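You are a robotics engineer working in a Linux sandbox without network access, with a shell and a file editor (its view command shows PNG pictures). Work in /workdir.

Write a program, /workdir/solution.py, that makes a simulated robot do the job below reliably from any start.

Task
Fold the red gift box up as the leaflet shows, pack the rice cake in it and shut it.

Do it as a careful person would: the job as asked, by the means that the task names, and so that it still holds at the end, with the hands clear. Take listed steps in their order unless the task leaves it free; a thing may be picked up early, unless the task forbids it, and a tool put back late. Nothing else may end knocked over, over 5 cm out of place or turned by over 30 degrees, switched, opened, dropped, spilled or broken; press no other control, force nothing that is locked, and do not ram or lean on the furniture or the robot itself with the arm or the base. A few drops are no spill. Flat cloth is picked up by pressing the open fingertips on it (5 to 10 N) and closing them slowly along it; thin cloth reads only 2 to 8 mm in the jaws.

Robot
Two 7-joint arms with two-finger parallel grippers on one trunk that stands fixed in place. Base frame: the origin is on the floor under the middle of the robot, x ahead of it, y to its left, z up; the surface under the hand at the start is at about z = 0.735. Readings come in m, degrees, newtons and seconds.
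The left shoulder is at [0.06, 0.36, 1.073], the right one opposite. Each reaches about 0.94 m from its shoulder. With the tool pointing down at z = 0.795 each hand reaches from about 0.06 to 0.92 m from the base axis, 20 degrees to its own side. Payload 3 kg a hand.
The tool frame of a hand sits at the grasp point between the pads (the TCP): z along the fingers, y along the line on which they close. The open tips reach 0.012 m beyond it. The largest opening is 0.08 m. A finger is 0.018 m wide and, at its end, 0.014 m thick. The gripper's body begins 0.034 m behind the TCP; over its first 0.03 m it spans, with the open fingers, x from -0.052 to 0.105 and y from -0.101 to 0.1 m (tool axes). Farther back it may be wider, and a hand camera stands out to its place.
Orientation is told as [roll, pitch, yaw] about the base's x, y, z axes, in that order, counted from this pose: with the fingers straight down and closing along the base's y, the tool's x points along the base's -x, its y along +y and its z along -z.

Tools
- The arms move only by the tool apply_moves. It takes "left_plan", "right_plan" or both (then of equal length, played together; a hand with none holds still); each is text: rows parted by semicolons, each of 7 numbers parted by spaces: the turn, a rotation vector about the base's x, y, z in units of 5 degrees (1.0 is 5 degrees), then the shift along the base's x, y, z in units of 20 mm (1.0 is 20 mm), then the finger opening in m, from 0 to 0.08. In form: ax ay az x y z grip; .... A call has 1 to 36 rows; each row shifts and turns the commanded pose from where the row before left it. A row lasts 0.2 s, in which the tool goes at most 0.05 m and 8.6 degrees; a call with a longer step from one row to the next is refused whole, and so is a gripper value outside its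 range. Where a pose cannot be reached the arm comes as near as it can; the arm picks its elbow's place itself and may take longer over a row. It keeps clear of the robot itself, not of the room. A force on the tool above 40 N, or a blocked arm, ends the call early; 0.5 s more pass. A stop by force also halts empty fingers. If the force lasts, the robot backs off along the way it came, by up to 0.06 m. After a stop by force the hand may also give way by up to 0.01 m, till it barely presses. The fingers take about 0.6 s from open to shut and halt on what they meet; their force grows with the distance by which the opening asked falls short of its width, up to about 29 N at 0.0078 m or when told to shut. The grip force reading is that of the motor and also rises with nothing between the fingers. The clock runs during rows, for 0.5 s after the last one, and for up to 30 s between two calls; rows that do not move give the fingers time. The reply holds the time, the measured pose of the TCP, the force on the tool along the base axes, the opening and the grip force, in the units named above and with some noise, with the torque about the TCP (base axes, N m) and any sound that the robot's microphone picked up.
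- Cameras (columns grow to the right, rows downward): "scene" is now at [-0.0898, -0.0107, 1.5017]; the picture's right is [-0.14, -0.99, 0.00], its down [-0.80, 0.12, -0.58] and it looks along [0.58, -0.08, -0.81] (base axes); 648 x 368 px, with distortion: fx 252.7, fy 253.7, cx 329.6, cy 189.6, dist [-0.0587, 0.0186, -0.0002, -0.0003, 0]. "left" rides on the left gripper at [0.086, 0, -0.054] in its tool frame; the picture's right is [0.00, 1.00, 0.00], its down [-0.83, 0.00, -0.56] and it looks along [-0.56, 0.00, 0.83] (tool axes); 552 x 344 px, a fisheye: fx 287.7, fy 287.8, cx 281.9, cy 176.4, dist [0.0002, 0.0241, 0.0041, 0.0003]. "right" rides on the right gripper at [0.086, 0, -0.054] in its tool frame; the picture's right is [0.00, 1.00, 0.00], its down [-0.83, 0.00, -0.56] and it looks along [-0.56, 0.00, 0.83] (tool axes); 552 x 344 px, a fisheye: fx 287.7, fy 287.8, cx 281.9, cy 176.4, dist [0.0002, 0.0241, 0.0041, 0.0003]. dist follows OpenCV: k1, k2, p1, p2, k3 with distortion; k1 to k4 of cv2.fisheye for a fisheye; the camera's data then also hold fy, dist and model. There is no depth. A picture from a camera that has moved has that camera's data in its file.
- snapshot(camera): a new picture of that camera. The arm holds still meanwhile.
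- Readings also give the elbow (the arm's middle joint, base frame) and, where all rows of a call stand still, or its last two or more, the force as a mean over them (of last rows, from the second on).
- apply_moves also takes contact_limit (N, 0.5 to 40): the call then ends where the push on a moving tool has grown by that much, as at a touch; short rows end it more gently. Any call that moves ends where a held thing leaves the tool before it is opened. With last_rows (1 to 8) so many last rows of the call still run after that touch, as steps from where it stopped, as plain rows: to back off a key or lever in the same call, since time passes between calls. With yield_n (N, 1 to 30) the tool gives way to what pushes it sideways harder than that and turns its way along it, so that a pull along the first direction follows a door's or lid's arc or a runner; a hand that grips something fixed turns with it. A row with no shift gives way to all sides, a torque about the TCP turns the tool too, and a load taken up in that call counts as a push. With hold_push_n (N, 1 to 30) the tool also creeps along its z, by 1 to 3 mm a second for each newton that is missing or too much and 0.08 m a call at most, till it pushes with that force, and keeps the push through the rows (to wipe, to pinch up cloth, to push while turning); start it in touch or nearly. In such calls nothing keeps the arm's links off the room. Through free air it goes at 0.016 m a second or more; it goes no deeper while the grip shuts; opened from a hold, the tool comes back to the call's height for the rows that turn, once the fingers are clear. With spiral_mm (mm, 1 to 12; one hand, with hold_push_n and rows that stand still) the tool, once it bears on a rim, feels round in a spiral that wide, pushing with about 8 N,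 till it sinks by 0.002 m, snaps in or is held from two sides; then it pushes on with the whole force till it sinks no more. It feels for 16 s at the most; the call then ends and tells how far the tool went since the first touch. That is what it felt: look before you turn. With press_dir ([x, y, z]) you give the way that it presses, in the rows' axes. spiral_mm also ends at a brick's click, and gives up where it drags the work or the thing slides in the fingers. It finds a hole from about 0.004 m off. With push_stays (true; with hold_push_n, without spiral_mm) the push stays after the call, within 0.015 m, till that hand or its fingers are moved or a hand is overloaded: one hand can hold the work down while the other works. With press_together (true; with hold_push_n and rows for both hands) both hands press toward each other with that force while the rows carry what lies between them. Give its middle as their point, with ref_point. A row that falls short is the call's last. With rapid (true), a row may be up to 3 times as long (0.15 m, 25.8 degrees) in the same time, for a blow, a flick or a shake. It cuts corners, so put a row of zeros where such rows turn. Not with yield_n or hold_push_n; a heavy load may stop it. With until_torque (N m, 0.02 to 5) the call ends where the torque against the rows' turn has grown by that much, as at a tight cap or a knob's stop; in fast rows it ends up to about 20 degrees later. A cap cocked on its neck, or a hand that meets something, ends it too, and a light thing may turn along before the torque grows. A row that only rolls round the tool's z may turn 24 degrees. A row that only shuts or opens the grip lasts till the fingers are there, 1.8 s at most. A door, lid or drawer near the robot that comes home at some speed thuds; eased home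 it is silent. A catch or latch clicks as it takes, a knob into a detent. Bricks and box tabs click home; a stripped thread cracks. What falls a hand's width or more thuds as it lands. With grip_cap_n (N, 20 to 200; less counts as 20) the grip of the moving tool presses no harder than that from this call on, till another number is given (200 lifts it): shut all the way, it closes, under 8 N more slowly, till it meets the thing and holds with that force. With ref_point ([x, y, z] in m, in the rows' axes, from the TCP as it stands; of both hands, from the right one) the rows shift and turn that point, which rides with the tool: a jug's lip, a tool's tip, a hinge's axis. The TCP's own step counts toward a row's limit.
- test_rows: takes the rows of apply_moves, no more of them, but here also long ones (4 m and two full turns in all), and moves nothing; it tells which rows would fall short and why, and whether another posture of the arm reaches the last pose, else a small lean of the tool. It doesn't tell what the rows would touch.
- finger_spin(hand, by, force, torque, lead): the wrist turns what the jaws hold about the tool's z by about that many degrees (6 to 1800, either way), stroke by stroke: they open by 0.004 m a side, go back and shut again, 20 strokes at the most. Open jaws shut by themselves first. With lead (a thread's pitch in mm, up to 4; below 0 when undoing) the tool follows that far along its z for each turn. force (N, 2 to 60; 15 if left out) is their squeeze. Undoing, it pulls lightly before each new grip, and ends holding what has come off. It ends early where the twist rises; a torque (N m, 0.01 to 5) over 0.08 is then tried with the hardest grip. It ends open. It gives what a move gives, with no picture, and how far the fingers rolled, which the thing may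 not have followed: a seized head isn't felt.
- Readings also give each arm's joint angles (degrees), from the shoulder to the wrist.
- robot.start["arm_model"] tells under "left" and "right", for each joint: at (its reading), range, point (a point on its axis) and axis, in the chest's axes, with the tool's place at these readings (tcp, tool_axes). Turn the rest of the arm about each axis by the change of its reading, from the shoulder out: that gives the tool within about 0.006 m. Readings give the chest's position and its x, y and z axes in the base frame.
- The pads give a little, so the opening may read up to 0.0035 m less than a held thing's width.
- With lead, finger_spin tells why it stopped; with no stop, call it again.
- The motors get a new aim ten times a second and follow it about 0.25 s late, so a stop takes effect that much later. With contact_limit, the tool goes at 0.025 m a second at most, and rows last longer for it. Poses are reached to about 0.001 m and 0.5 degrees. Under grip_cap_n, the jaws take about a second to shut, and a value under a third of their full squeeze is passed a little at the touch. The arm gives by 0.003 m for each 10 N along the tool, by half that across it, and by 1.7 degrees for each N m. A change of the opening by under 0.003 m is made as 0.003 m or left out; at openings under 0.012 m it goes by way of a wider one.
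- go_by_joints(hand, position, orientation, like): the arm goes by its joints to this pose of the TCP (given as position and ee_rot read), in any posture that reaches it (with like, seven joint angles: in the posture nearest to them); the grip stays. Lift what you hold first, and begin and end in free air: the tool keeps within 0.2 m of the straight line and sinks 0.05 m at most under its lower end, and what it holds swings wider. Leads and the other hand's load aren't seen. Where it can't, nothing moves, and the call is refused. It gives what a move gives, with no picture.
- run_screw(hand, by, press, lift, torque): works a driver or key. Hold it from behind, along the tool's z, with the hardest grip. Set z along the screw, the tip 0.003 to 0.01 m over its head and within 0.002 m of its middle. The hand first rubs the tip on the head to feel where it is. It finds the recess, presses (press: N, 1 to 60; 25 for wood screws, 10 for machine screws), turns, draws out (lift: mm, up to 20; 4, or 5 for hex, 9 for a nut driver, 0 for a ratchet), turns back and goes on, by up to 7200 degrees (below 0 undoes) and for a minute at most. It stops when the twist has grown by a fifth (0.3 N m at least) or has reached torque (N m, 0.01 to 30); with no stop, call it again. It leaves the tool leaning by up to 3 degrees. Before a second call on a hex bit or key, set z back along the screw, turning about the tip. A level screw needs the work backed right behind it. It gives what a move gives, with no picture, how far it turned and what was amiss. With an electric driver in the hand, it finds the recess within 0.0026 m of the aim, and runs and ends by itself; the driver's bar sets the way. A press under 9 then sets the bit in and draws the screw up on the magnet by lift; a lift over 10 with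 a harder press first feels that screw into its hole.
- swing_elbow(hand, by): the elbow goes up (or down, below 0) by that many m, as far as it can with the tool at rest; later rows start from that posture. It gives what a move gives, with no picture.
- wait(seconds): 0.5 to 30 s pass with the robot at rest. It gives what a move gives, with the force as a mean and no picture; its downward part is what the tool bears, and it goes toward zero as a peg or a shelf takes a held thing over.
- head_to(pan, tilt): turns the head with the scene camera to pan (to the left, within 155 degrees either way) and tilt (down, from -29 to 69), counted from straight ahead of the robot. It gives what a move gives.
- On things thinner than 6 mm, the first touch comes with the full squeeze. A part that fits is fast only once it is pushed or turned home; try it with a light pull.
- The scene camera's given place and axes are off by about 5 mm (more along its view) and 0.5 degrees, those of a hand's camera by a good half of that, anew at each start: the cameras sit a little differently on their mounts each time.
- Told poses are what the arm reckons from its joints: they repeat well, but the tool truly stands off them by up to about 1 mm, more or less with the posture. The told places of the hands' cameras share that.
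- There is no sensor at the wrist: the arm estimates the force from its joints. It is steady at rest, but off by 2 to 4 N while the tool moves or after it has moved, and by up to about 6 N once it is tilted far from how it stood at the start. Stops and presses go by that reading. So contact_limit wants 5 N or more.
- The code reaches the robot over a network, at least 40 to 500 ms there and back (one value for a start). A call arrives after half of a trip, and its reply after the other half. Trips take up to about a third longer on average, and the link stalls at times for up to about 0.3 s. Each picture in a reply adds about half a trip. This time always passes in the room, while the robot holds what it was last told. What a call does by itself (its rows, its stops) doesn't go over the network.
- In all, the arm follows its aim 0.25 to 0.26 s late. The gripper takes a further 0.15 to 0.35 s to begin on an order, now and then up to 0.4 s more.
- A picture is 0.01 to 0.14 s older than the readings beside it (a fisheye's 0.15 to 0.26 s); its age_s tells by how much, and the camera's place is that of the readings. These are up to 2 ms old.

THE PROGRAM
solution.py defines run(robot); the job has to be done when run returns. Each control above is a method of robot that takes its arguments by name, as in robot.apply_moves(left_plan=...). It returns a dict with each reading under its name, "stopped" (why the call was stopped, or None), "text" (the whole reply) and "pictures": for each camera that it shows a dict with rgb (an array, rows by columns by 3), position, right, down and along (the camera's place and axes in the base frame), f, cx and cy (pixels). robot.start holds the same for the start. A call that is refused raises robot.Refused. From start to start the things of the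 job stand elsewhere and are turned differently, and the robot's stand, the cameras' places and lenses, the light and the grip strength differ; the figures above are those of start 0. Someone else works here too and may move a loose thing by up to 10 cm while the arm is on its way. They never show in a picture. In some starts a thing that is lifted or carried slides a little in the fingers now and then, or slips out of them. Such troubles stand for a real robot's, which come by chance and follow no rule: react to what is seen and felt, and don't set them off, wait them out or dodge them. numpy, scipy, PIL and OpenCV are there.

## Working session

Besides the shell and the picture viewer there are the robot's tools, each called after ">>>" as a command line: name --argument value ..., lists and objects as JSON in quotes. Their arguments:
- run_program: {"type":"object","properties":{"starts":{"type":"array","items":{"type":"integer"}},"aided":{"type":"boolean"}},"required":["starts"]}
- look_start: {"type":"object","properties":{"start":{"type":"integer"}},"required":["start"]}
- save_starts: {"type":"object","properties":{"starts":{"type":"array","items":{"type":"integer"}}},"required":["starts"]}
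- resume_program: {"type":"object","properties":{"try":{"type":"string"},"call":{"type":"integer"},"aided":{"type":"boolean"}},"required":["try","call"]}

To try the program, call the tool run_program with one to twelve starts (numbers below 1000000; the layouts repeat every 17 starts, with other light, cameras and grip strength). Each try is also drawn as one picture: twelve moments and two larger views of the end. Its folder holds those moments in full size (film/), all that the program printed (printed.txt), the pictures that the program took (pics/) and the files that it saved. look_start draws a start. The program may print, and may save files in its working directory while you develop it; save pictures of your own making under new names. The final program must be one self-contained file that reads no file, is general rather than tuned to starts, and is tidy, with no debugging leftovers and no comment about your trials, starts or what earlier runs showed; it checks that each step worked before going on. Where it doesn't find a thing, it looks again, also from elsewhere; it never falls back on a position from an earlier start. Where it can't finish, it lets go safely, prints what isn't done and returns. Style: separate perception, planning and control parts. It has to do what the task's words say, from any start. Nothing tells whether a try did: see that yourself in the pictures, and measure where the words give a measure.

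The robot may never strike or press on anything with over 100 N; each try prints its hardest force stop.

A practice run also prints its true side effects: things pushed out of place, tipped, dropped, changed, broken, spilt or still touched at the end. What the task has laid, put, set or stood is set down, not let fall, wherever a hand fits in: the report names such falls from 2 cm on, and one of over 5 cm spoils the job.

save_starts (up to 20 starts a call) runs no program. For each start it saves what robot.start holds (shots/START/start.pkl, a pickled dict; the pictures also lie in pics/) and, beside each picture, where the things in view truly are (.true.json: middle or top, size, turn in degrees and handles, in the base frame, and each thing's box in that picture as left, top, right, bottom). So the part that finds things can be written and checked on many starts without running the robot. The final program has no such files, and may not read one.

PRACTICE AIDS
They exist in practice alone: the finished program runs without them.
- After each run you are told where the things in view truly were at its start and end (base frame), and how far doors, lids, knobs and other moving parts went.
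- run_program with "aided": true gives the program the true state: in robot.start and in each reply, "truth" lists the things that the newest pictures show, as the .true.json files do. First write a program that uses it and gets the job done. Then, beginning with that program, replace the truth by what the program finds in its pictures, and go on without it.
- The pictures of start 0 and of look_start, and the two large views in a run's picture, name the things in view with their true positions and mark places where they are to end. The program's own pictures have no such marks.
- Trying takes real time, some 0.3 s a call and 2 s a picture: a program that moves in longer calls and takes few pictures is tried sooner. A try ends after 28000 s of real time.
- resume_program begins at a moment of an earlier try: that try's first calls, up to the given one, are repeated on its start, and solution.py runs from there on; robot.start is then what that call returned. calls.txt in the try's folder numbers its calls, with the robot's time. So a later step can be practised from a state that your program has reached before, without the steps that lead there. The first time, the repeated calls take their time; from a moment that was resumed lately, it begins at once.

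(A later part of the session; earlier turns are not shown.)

```bash
cd /workdir && ls && ls dev src && wc -l src/*.py dev/r12.py dev/model.py dev/off.py dev/real.py && cat src/a_control.py
```

```text
dev
pics
runs
shots
solution.py
src
start0
dev:
a.png
a_control_old2.py
a_control_old3.py
b.png
b.sh
build.py
c_plan_old.py
c_plan_old2.py
c_plan_old3.py
c_plan_old4.py
e10.py
e11.py
e12.py
e13.py
e14.py
e15.py
e2.py
e3.py
e4.py
e5.py
e6.py
e7.py
e8.py
e9.py
go.py
k1.py
k2.py
kin.py
kin2.py
lg.py
lib.py
log.jsonl
m1.png
m2.png
model.py
mont.py
o1.py
o2.py
off.py
p1.py
p2.py
r1.py
r10.py
r11.py
r12.py
r2.py
r3.py
r4.py
r5.py
r6.py
r7.py
r8.py
r9.py
reach.py
real.py
rect.py
replay.py
s1.py
sync.py
t1.py
t2.py
t3.py
x.py
y.py
z.png

src:
a_control.py
c_plan.py
  346 src/a_control.py
  433 src/c_plan.py
   42 dev/r12.py
  248 dev/model.py
   60 dev/off.py
   60 dev/real.py
 1189 total
"""Fold the gift box as its leaflet shows, pack the rice cake and shut the lid.

Lengths are in mm and angles in degrees unless they go to the robot. Work is planned in the box
frame: origin on the board under the middle of the box floor, u toward the lid, v to the left, z up.
"""
import re
from collections import namedtuple

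import cv2
import numpy as np
from scipy import ndimage, optimize
from scipy.spatial.transform import Rotation

HANDS = ("left", "right")
FINGERS_DOWN = np.diag([-1.0, 1.0, -1.0])
TIP = 12.2  # how far the fingertips reach beyond the TCP

Pose = namedtuple("Pose", "point axes gap")


class Trouble(Exception):
    """A step did not go as planned."""


def turn(axis, angle):
    return Rotation.from_euler(axis, angle, degrees=True).as_matrix()


def cos_sin(angle):
    return np.cos(np.radians(angle)), np.sin(np.radians(angle))


def steps(start, end, size=12):
    return np.linspace(start, end, int(np.ceil(abs(end - start) / size)) + 1)


def angle_between(axes, other):
    return np.degrees(np.arccos(np.clip((np.trace(axes @ other.T) - 1) / 2, -1, 1)))


class Frame:
    """A level frame on the board. Mirrored, it swaps left and right, hands included."""

    def __init__(self, origin, yaw, side=1):
        self.origin, self.yaw, self.side = np.array(origin, float), yaw, side
        self.flip = np.diag([1.0, side, 1.0])
        self.axes = turn("z", yaw) @ self.flip

    def mirrored(self, side=-1):
        return Frame(self.origin, self.yaw, self.side * side)

    def moved(self, u=0.0, v=0.0, z=0.0, yaw=0.0):
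        return Frame(self.to_base((u, v, z)), self.yaw + self.side * yaw, self.side)

    def to_base(self, points):
        return np.asarray(points, float) @ self.axes.T + self.origin

    def from_base(self, points):
        return (np.asarray(points, float) - self.origin) @ self.axes

    def hand(self, name):
        return name if self.side > 0 else HANDS[name == "left"]

    def pose_to_base(self, pose):
        return Pose(self.to_base(pose.point), self.axes @ pose.axes @ self.flip, pose.gap)

    def pose_from_base(self, pose):
        return Pose(self.from_base(pose.point), self.axes.T @ pose.axes @ self.flip, pose.gap)


# ---------------------------------------------------------------------------------------------
# Control
# ---------------------------------------------------------------------------------------------

FAST, BRISK, FOLD, SLOW = 45, 22, 10, 4  # mm a row
ROW_TURN, CALL_ROWS = 8.3, 36

Beat = namedtuple("Beat", "step rows ways free")


def beat(step=FAST, rows=1, **ways):
    """One stretch that both hands play together; each way is a pose or a list of poses."""
    return Beat(step, rows, {hand: [way] if isinstance(way, Pose) else list(way) for hand, way in ways.items()}, False)


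def fly(**ways):
    """A first beat through free air, on which an arm may take up another posture."""
    return beat(**ways)._replace(free=True)


def tilt_and_twist(axes):
    rotation = Rotation.from_matrix(axes @ FINGERS_DOWN)
    _, _, z, w = rotation.as_quat()
    twist = (2 * np.arctan2(z, w) + np.pi) % (2 * np.pi) - np.pi
    return np.append((rotation * Rotation.from_euler("z", -twist)).as_rotvec()[:2], twist)


def blend(start, end, share):
    """A pose between two others; the hand never twists the far way round, where the wrist's range ends."""
    x, y, twist = (1 - share) * tilt_and_twist(start.axes) + share * tilt_and_twist(end.axes)
    axes = (Rotation.from_rotvec([x, y, 0]) * Rotation.from_euler("z", twist)).as_matrix() @ FINGERS_DOWN
    return Pose(start.point + share * (end.point - start.point), axes, end.gap)


def refined(way):
    return [way[0]] + [blend(a, b, share) for a, b in zip(way, way[1:])
                       for share in np.linspace(0, 1, 2 + int(angle_between(a.axes, b.axes) / 20))[1:]]


def rows_along(way, step):
    """How many rows it takes to reach each pose of a way from its first."""
    legs = [max(np.linalg.norm(b.point - a.point) / step, angle_between(a.axes, b.axes) / ROW_TURN, 1e-6)
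            for a, b in zip(way, way[1:])]
    return np.concatenate([[0], np.cumsum(legs)])


def sample(way, marks, count):
    poses = []
    for mark in np.linspace(0, marks[-1], count + 1)[1:]:
        leg = min(np.searchsorted(marks, mark - 1e-9), len(way) - 1)
        poses.append(blend(way[leg - 1], way[leg], (mark - marks[leg - 1]) / (marks[leg] - marks[leg - 1])))
    return poses


def row_text(start, end):
    swing = Rotation.from_matrix(end.axes @ start.axes.T).as_rotvec(degrees=True)
    numbers = [*swing / 5, *(end.point - start.point) / 20, end.gap / 1000]
    return " ".join(f"{number:.5f}" for number in numbers)


class Arm:
    """Kinematics of one arm, for many postures at once."""

    def __init__(self, start, hand):
        model, chest = start["arm_model"][hand], np.array(start["chest position"])
        to_base = np.array(start["chest axes"]).T
        self.home, self.limits = np.radians(model["at"]), np.radians(model["range"]).T
        self.points = (np.array(model["point"]) @ to_base.T + chest) * 1000
        self.axes = np.array(model["axis"]) @ to_base.T
        self.axes /= np.linalg.norm(self.axes, axis=1, keepdims=True)
        self.tcp = (to_base @ model["tcp"] + chest) * 1000
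        self.tool = to_base @ np.array(model["tool_axes"]).T
        self.outward = 1 if hand == "left" else -1

    def forward(self, joints):
        """The joints' points and axes, the TCP and the tool's axes."""
        swing, shift = np.eye(3) + np.zeros((len(joints), 3, 3)), np.zeros((len(joints), 3))
        points, axes = [], []
        for point, axis, angle in zip(self.points, self.axes, (joints - self.home).T):
            points.append(swing @ point + shift)
            axes.append(swing @ axis)
            swing = swing @ Rotation.from_rotvec(angle[:, None] * axis).as_matrix()
            shift = points[-1] - swing @ point
        return np.stack(points, 1), np.stack(axes, 1), swing @ self.tcp + shift, swing @ self.tool

    def reach(self, pose, joints, rounds, plane=None):
        """Least-motion steps toward the pose, as the controller takes them; a plane's normal also places the elbow."""
        for _ in range(rounds):
            points, axes, tcp, tool = self.forward(joints)
            error = np.hstack([(pose.point - tcp) / 300, Rotation.from_matrix(pose.axes @ tool.transpose(0, 2, 1)).as_rotvec()])
            rates = np.dstack([np.cross(axes, tcp[:, None] - points) / 300, axes])
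            if plane is not None:
                lift = np.einsum("njk,nk->nj", np.cross(axes, points[:, 3:4] - points), plane) * (np.arange(7) < 3)
                error = np.column_stack([error, np.einsum("nk,nk->n", points[:, 0] - points[:, 3], plane) / 300])
                rates = np.dstack([rates, lift / 300])
            gram = rates.transpose(0, 2, 1) @ rates + 1e-4 * np.eye(error.shape[1])
            step = (rates @ np.linalg.solve(gram, error[..., None]))[..., 0]
            joints = joints + step / np.maximum(1, np.abs(step).max(1, keepdims=True) / 0.3)
        return joints, np.linalg.norm(error, axis=1)

    def swivel_axes(self, wrist):
        """The outward and upward directions across the line from the shoulder to the wrist."""
        along = wrist - self.points[0]
        level = np.cross([0, 0, 1], along)
        up = np.cross(along, level)
        return self.outward * level / np.linalg.norm(level, axis=-1, keepdims=True), up / np.linalg.norm(up, axis=-1, keepdims=True)

    def swivel(self, joints):
        """How far the elbow is swung outward from upright."""
        points = self.forward(joints)[0]
        out, up = (((points[:, 3] - points[:, 0]) * axis).sum(1) for axis in self.swivel_axes(points[:, 4]))
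        return np.degrees(np.arctan2(out, up))

    def swung(self, pose, joints, swivel):
        """The postures with the tool still at the pose and the elbow swung to the given angles, which must be near."""
        out, up = self.swivel_axes(self.forward(joints)[0][:, 4])
        c, s = cos_sin(np.reshape(swivel, (-1, 1)))
        return self.reach(pose, joints, 4, c * out - s * up)[0]

    def swings(self, pose, joints):
        """For each posture, itself and those to which the elbow can be swung without meeting a limit or flipping the wrist."""
        found = [joints]
        for step in (-10, 10):
            now = joints
            for _ in range(7):
                swivel = self.swivel(now) + step
                then = self.swung(pose, now, swivel)
                free = (self.room(then) > np.minimum(0.5, self.room(now))) & (np.abs(then - now).max(1) < 0.5)
                now = np.where((free & (np.abs(swivel - 55) < np.maximum(40, np.abs(swivel - step - 55))))[:, None], then, now)
                found.append(now)
        return np.stack(found, 1)

    def elbow_out(self, pose):
        """A posture for the pose from which the elbow can be swung without passing over the shoulder."""
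        heading = -self.outward * np.degrees(np.arctan2(*(pose.point - self.points[0])[1::-1]))
        joints = self.reach(pose, np.radians([[heading - 60, 45, 80, 130, -45, 65, 0]]), 30)[0]
        for swivel in steps(self.swivel(joints)[0], 20):
            joints = self.swung(pose, joints, swivel)
        joints[:, 6] = (joints[:, 6] - self.limits[0, 6]) % (2 * np.pi) + self.limits[0, 6]
        return joints

    def room(self, joints):
        """The least distance of a joint from its limit, or of the wrist from lying straight, in tens of degrees."""
        low, high = self.limits
        return np.degrees(np.minimum(np.minimum(joints - low, high - joints).min(1), joints[:, 5])) / 10

    def follow(self, joints, poses):
        """Where each posture ends after the poses, and its ease on the way: from 1 on, it has room and keeps the elbow out."""
        ease = np.full(len(joints), np.inf)
        for pose in poses:
            before, (joints, error) = joints, self.reach(pose, joints, 3)
            ease = np.min([ease, self.room(joints), 3 - error / 0.004, 3.2 - np.degrees(np.abs(joints - before)).max(1) / 10,
                           self.swivel(joints) / 12], axis=0)
        return joints, ease


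class Arms:
    """Plays planned beats on the robot and keeps track of where both hands were sent."""

    def __init__(self, robot):
        self.robot, self.reply = robot, robot.start
        self.arm = {hand: Arm(robot.start, hand) for hand in HANDS}
        self.aim = {hand: self.measured(hand) for hand in HANDS}
        self.heard = ""

    def call(self, control, **arguments):
        try:
            self.reply = getattr(self.robot, control)(**arguments)
        except self.robot.Refused as refusal:
            raise Trouble(str(refusal)) from refusal
        self.heard += self.reply["text"].partition("heard:")[2]

    def measured(self, hand):
        axes = Rotation.from_euler("xyz", self.reply[hand + "_ee_rot"], degrees=True).as_matrix() @ FINGERS_DOWN
        return Pose(np.array(self.reply[hand + "_position"]) * 1000, axes, float(np.clip(self.gap(hand), 0, 80)))

    def gap(self, hand):
        return self.reply[hand + "_finger_gap"] * 1000

    def grip(self, hand):
        return self.reply[hand + "_grip_force"]

    def force(self, hand):
        return np.array(self.reply[hand + "_force"])

    def joints(self, hand):
        return np.radians([self.reply[hand + "_joint angles"]])

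    def aimed(self, frame):
        return {hand: frame.pose_from_base(self.aim[frame.hand(hand)]) for hand in HANDS}

    def settle(self, hand):
        """Takes the hand's pose as its aim, which is what the controller does at a stop and at a release."""
        self.aim[hand] = self.measured(hand)._replace(gap=self.aim[hand].gap)

    def tracks(self, frame, beats):
        """The pose of each hand after every row, beginning with the one it starts from."""
        tracks = {hand: [self.aim[hand]] for hand in HANDS}
        for step, least, ways, _ in beats:
            ways = {frame.hand(hand): refined([tracks[frame.hand(hand)][-1]] + [frame.pose_to_base(pose) for pose in way])
                    for hand, way in ways.items()}
            marks = {hand: rows_along(way, step) for hand, way in ways.items()}
            count = max([least] + [int(np.ceil(mark[-1] - 0.01)) for mark in marks.values()])
            for hand, track in tracks.items():
                track += sample(ways[hand], marks[hand], count) if hand in ways else [track[-1]] * count
        return tracks

    def play(self, frame, beats, later=(), **options):
        """Later beats are not played, but the elbows are placed to suit them too."""
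        free = beats[0].free
        flight = len(self.tracks(frame, beats[:1])["left"]) if free and len(beats) + len(later) > 1 else 0
        hands = {frame.hand(hand) for each in (*beats, *later) for hand in each.ways}
        tracks = self.tracks(frame, [*beats, *later])
        whole = all([self.place_elbow(hand, tracks[hand], 1 if free else 0.3, flight) for hand in sorted(hands)])
        for hand in map(frame.hand, beats[0].ways if free else ()):
            if np.linalg.norm(self.force(hand)) < 7:
                self.settle(hand)
        self.send(self.tracks(frame, beats if whole else beats[:1]), options)
        if not whole:
            tracks = self.tracks(frame, [*beats[1:], *later])
            for hand in sorted(hands):
                self.place_elbow(hand, tracks[hand], 1, 0)
            self.send(self.tracks(frame, beats[1:]), options)

    def place_elbow(self, hand, track, enough, flight):
        """Swings the elbow, with the tool at rest, to where the arm follows the track best.

        Tells whether that will do, or another swing is due after the first poses of the track, the flight.
        """
        arm, joints = self.arm[hand], self.joints(hand)
        if track[-1] is track[0] or arm.swivel(joints)[0] < 4 or arm.follow(joints, track[1:])[1][0] >= enough:
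            return True
        postures = arm.swings(track[0], joints)[0]
        ease, whole = arm.follow(postures, track)[1], True
        if flight and ease.max() < 1:
            landed, first = arm.follow(postures, track[:flight])
            second = arm.follow(arm.swings(track[flight - 1], landed).reshape(-1, 7), track[flight - 1:])[1]
            in_two = np.minimum(first, second.reshape(len(postures), -1).max(1))
            if in_two.max() > ease.max() + 0.2:
                ease, whole = in_two, False
        rise = arm.forward(postures)[0][:, 3, 2] - arm.forward(joints)[0][0, 3, 2]
        best = np.argmax(np.minimum(ease, 1.8) + 0.2 * (np.abs(rise) < 1) - arm.swivel(postures) / 400)
        if abs(rise[best]) >= 1:
            self.call("swing_elbow", hand=hand, by=float(rise[best]) / 1000)
            self.settle(hand)
        return whole

    def send(self, tracks, options):
        """Card that gives way in the jaws is reported as a thing lost, and a hand that presses may be stopped by a jolt:
        the rows go on after the first kind of stop, and once after the second.
        """
        jolts = 0
        while len(tracks["left"]) > 1:
            parts = {hand: track[:CALL_ROWS + 1] for hand, track in tracks.items()}
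            moving = [hand for hand, part in parts.items() if part[-1] is not part[0]] or HANDS
            self.call("apply_moves", **options, **{hand + "_plan": ";".join(map(row_text, parts[hand], parts[hand][1:])) for hand in moving})
            stop = self.reply["stopped"] or ""
            self.aim = {hand: part[-1] for hand, part in parts.items()}
            if not stop and "out of reach" not in self.reply["text"]:
                tracks = {hand: track[CALL_ROWS:] for hand, track in tracks.items()}
                continue
            rows = min([len(parts["left"]) - 1] + [int(row) for row in re.findall(r"row (\d+)", stop)])
            self.aim = {hand: self.measured(hand)._replace(gap=parts[hand][rows].gap) for hand in HANDS}
            jolts += "held thing left" not in stop
            if not stop or jolts > 1:
                raise Trouble(stop or "a hand fell short")
            reached = rows - np.argmin([sum(np.linalg.norm(parts[hand][row].point - self.aim[hand].point) for hand in moving).round()
                                        for row in range(rows, 0, -1)])
            tracks = {hand: [self.aim[hand]] + [blend(self.aim[hand], track[reached], share) for share in (1 / 3, 2 / 3)] + track[reached:]
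                      for hand, track in tracks.items()}

    def spread_elbows(self):
        for hand, pose in self.aim.items():
            angles = Rotation.from_matrix(pose.axes @ FINGERS_DOWN).as_euler("xyz", degrees=True)
            self.call("go_by_joints", hand=hand, position=list(pose.point / 1000), orientation=list(angles),
                      like=list(np.degrees(self.arm[hand].elbow_out(pose)[0])))
```

```bash
cd /workdir && cat dev/r12.py
```

```text
def BL(t): A=t.angles(); return A['B'],A['B']+A['Lid']
def part1(t):
    t.a.spread_elbows()
    t.do(survey,0); t.do(survey,1); t.do(slide_forward,40); t.loc()
    t.do(ease_back_crease,later=fold_front_wall()); t.do(fold_front_wall); t.loc(); t.do(hold_side_flap); t.do(fold_back_wall); t.loc()
    t.do(take_front_wall,62,70); t.loc()
    t.do(carry,np.clip(470-t.f0.origin[0],-10,float(os.environ.get('U',50)))-t.f0.from_base(t.f.origin)[0],-30,0); t.loc(); t.save('walls')
    A=t.angles(); t.do(fold_ear,1,A['B']+3); t.do(fold_ear,-1,A['F']); t.do(raise_side,224,4); t.loc()
    t.B=B=t.angles()['B']+3; t.do(take_lid,B,B,side=-1,later=[beat(left=lid_grip(88,88,0))]); t.do(let_go_front); t.loc(); t.save('lid')
    t.do(fold_ear,-1,62,side=-1); t.do(fold_ear,1,B+1,side=-1)
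    t.do(set_gap,'left',30,side=-1); t.loc(); t.do(retake_lid,B,B,side=-1)
    t.do(raise_side,98,6.5,side=-1); t.save('flaps')
def latch(t,side):
    t.do(seat_side,side=side); t.do(squeeze_side,7,side=side); t.do(press_side,7,10.5,side=side); t.do(squeeze_side,0,20,side=side)
def part2(t,lid=85):
    t.do(swing_lid,lid-t.B,side=-1); t.loc(); t.save('swung')
    t.do(bar_side,side=-1); t.loc(); t.do(let_go_lid,side=-1)
    t.do(roll_side,True); t.loc(); latch(t,1); t.do(leave_side); t.loc()
    t.do(take_lid,*BL(t),True,side=-1); t.do(lift_bar,side=-1); t.loc(); t.save('half')
    t.do(roll_side,False,side=-1); t.loc(); latch(t,-1); t.loc(); t.save('body')
def cake_frame(t):
    c=t.cake(); yaw=(c['yaw']-t.f.yaw)%180-90
    return Frame(np.array(c['centre'])*1000,t.f.yaw+yaw)
def part3(t,**k):
    t.do(let_go_lid,side=-1); t.loc(); B,L=BL(t); t.do(fold_wing,B,L+3,**k); t.do(push_lid_back,B,each=[4],**k)
    t.do(leave_side,side=-1); t.loc()
    f=t.f; t.f=cake_frame(t); t.do(take_cake,34.2); t.f=f
    t.do(lay_cake,34.2,each=[3,4],**k); t.loc(); t.save('cake')
def part4(t,**k):
    B,L=BL(t); t.do(take_lid,B,L,True,later=[beat(left=lid_grip(88,115,0,True))],**k); t.loc()
    t.do(set_lid,B,L,[(88,112),(88,89)],**k); t.loc(); t.save('up')
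    t.do(fold_tuck,*BL(t),side=-1,**k); t.loc(); t.save('tuck')
    t.do(take_side_wall,side=-1,**k); t.do(let_go_lid); t.loc(); B,L=BL(t)
    t.do(fold_wing,B,L+3,side=-1,**k); t.loc(); t.save('wings')
def part5(t,**k):
    t.do(park,side=-1); t.do(leave_side); t.loc(); B,L=BL(t)
    t.do(take_wings,B,L,later=wings_in(B,L,147)+crease_lid(B),**k); t.do(wings_in,B,L,147,**k); t.do(crease_lid,B,each=[1],**k); t.loc(); t.save('in')
def part6(t,**k):
    B,L=BL(t); k=dict(k,side=-1)
    t.do(hold_wall_top,**k); t.do(take_ridge,B,L,later=lower_lid(B)+tuck_in(B),**k); t.save('ridge')
    t.do(lower_lid,B,**k); t.do(tuck_in,B,**k); t.do(press_lid,59,**k); t.do(park); t.do(park,side=-1)
def script(t): part1(t); part2(t); part3(t); part4(t); part5(t); part6(t)
```

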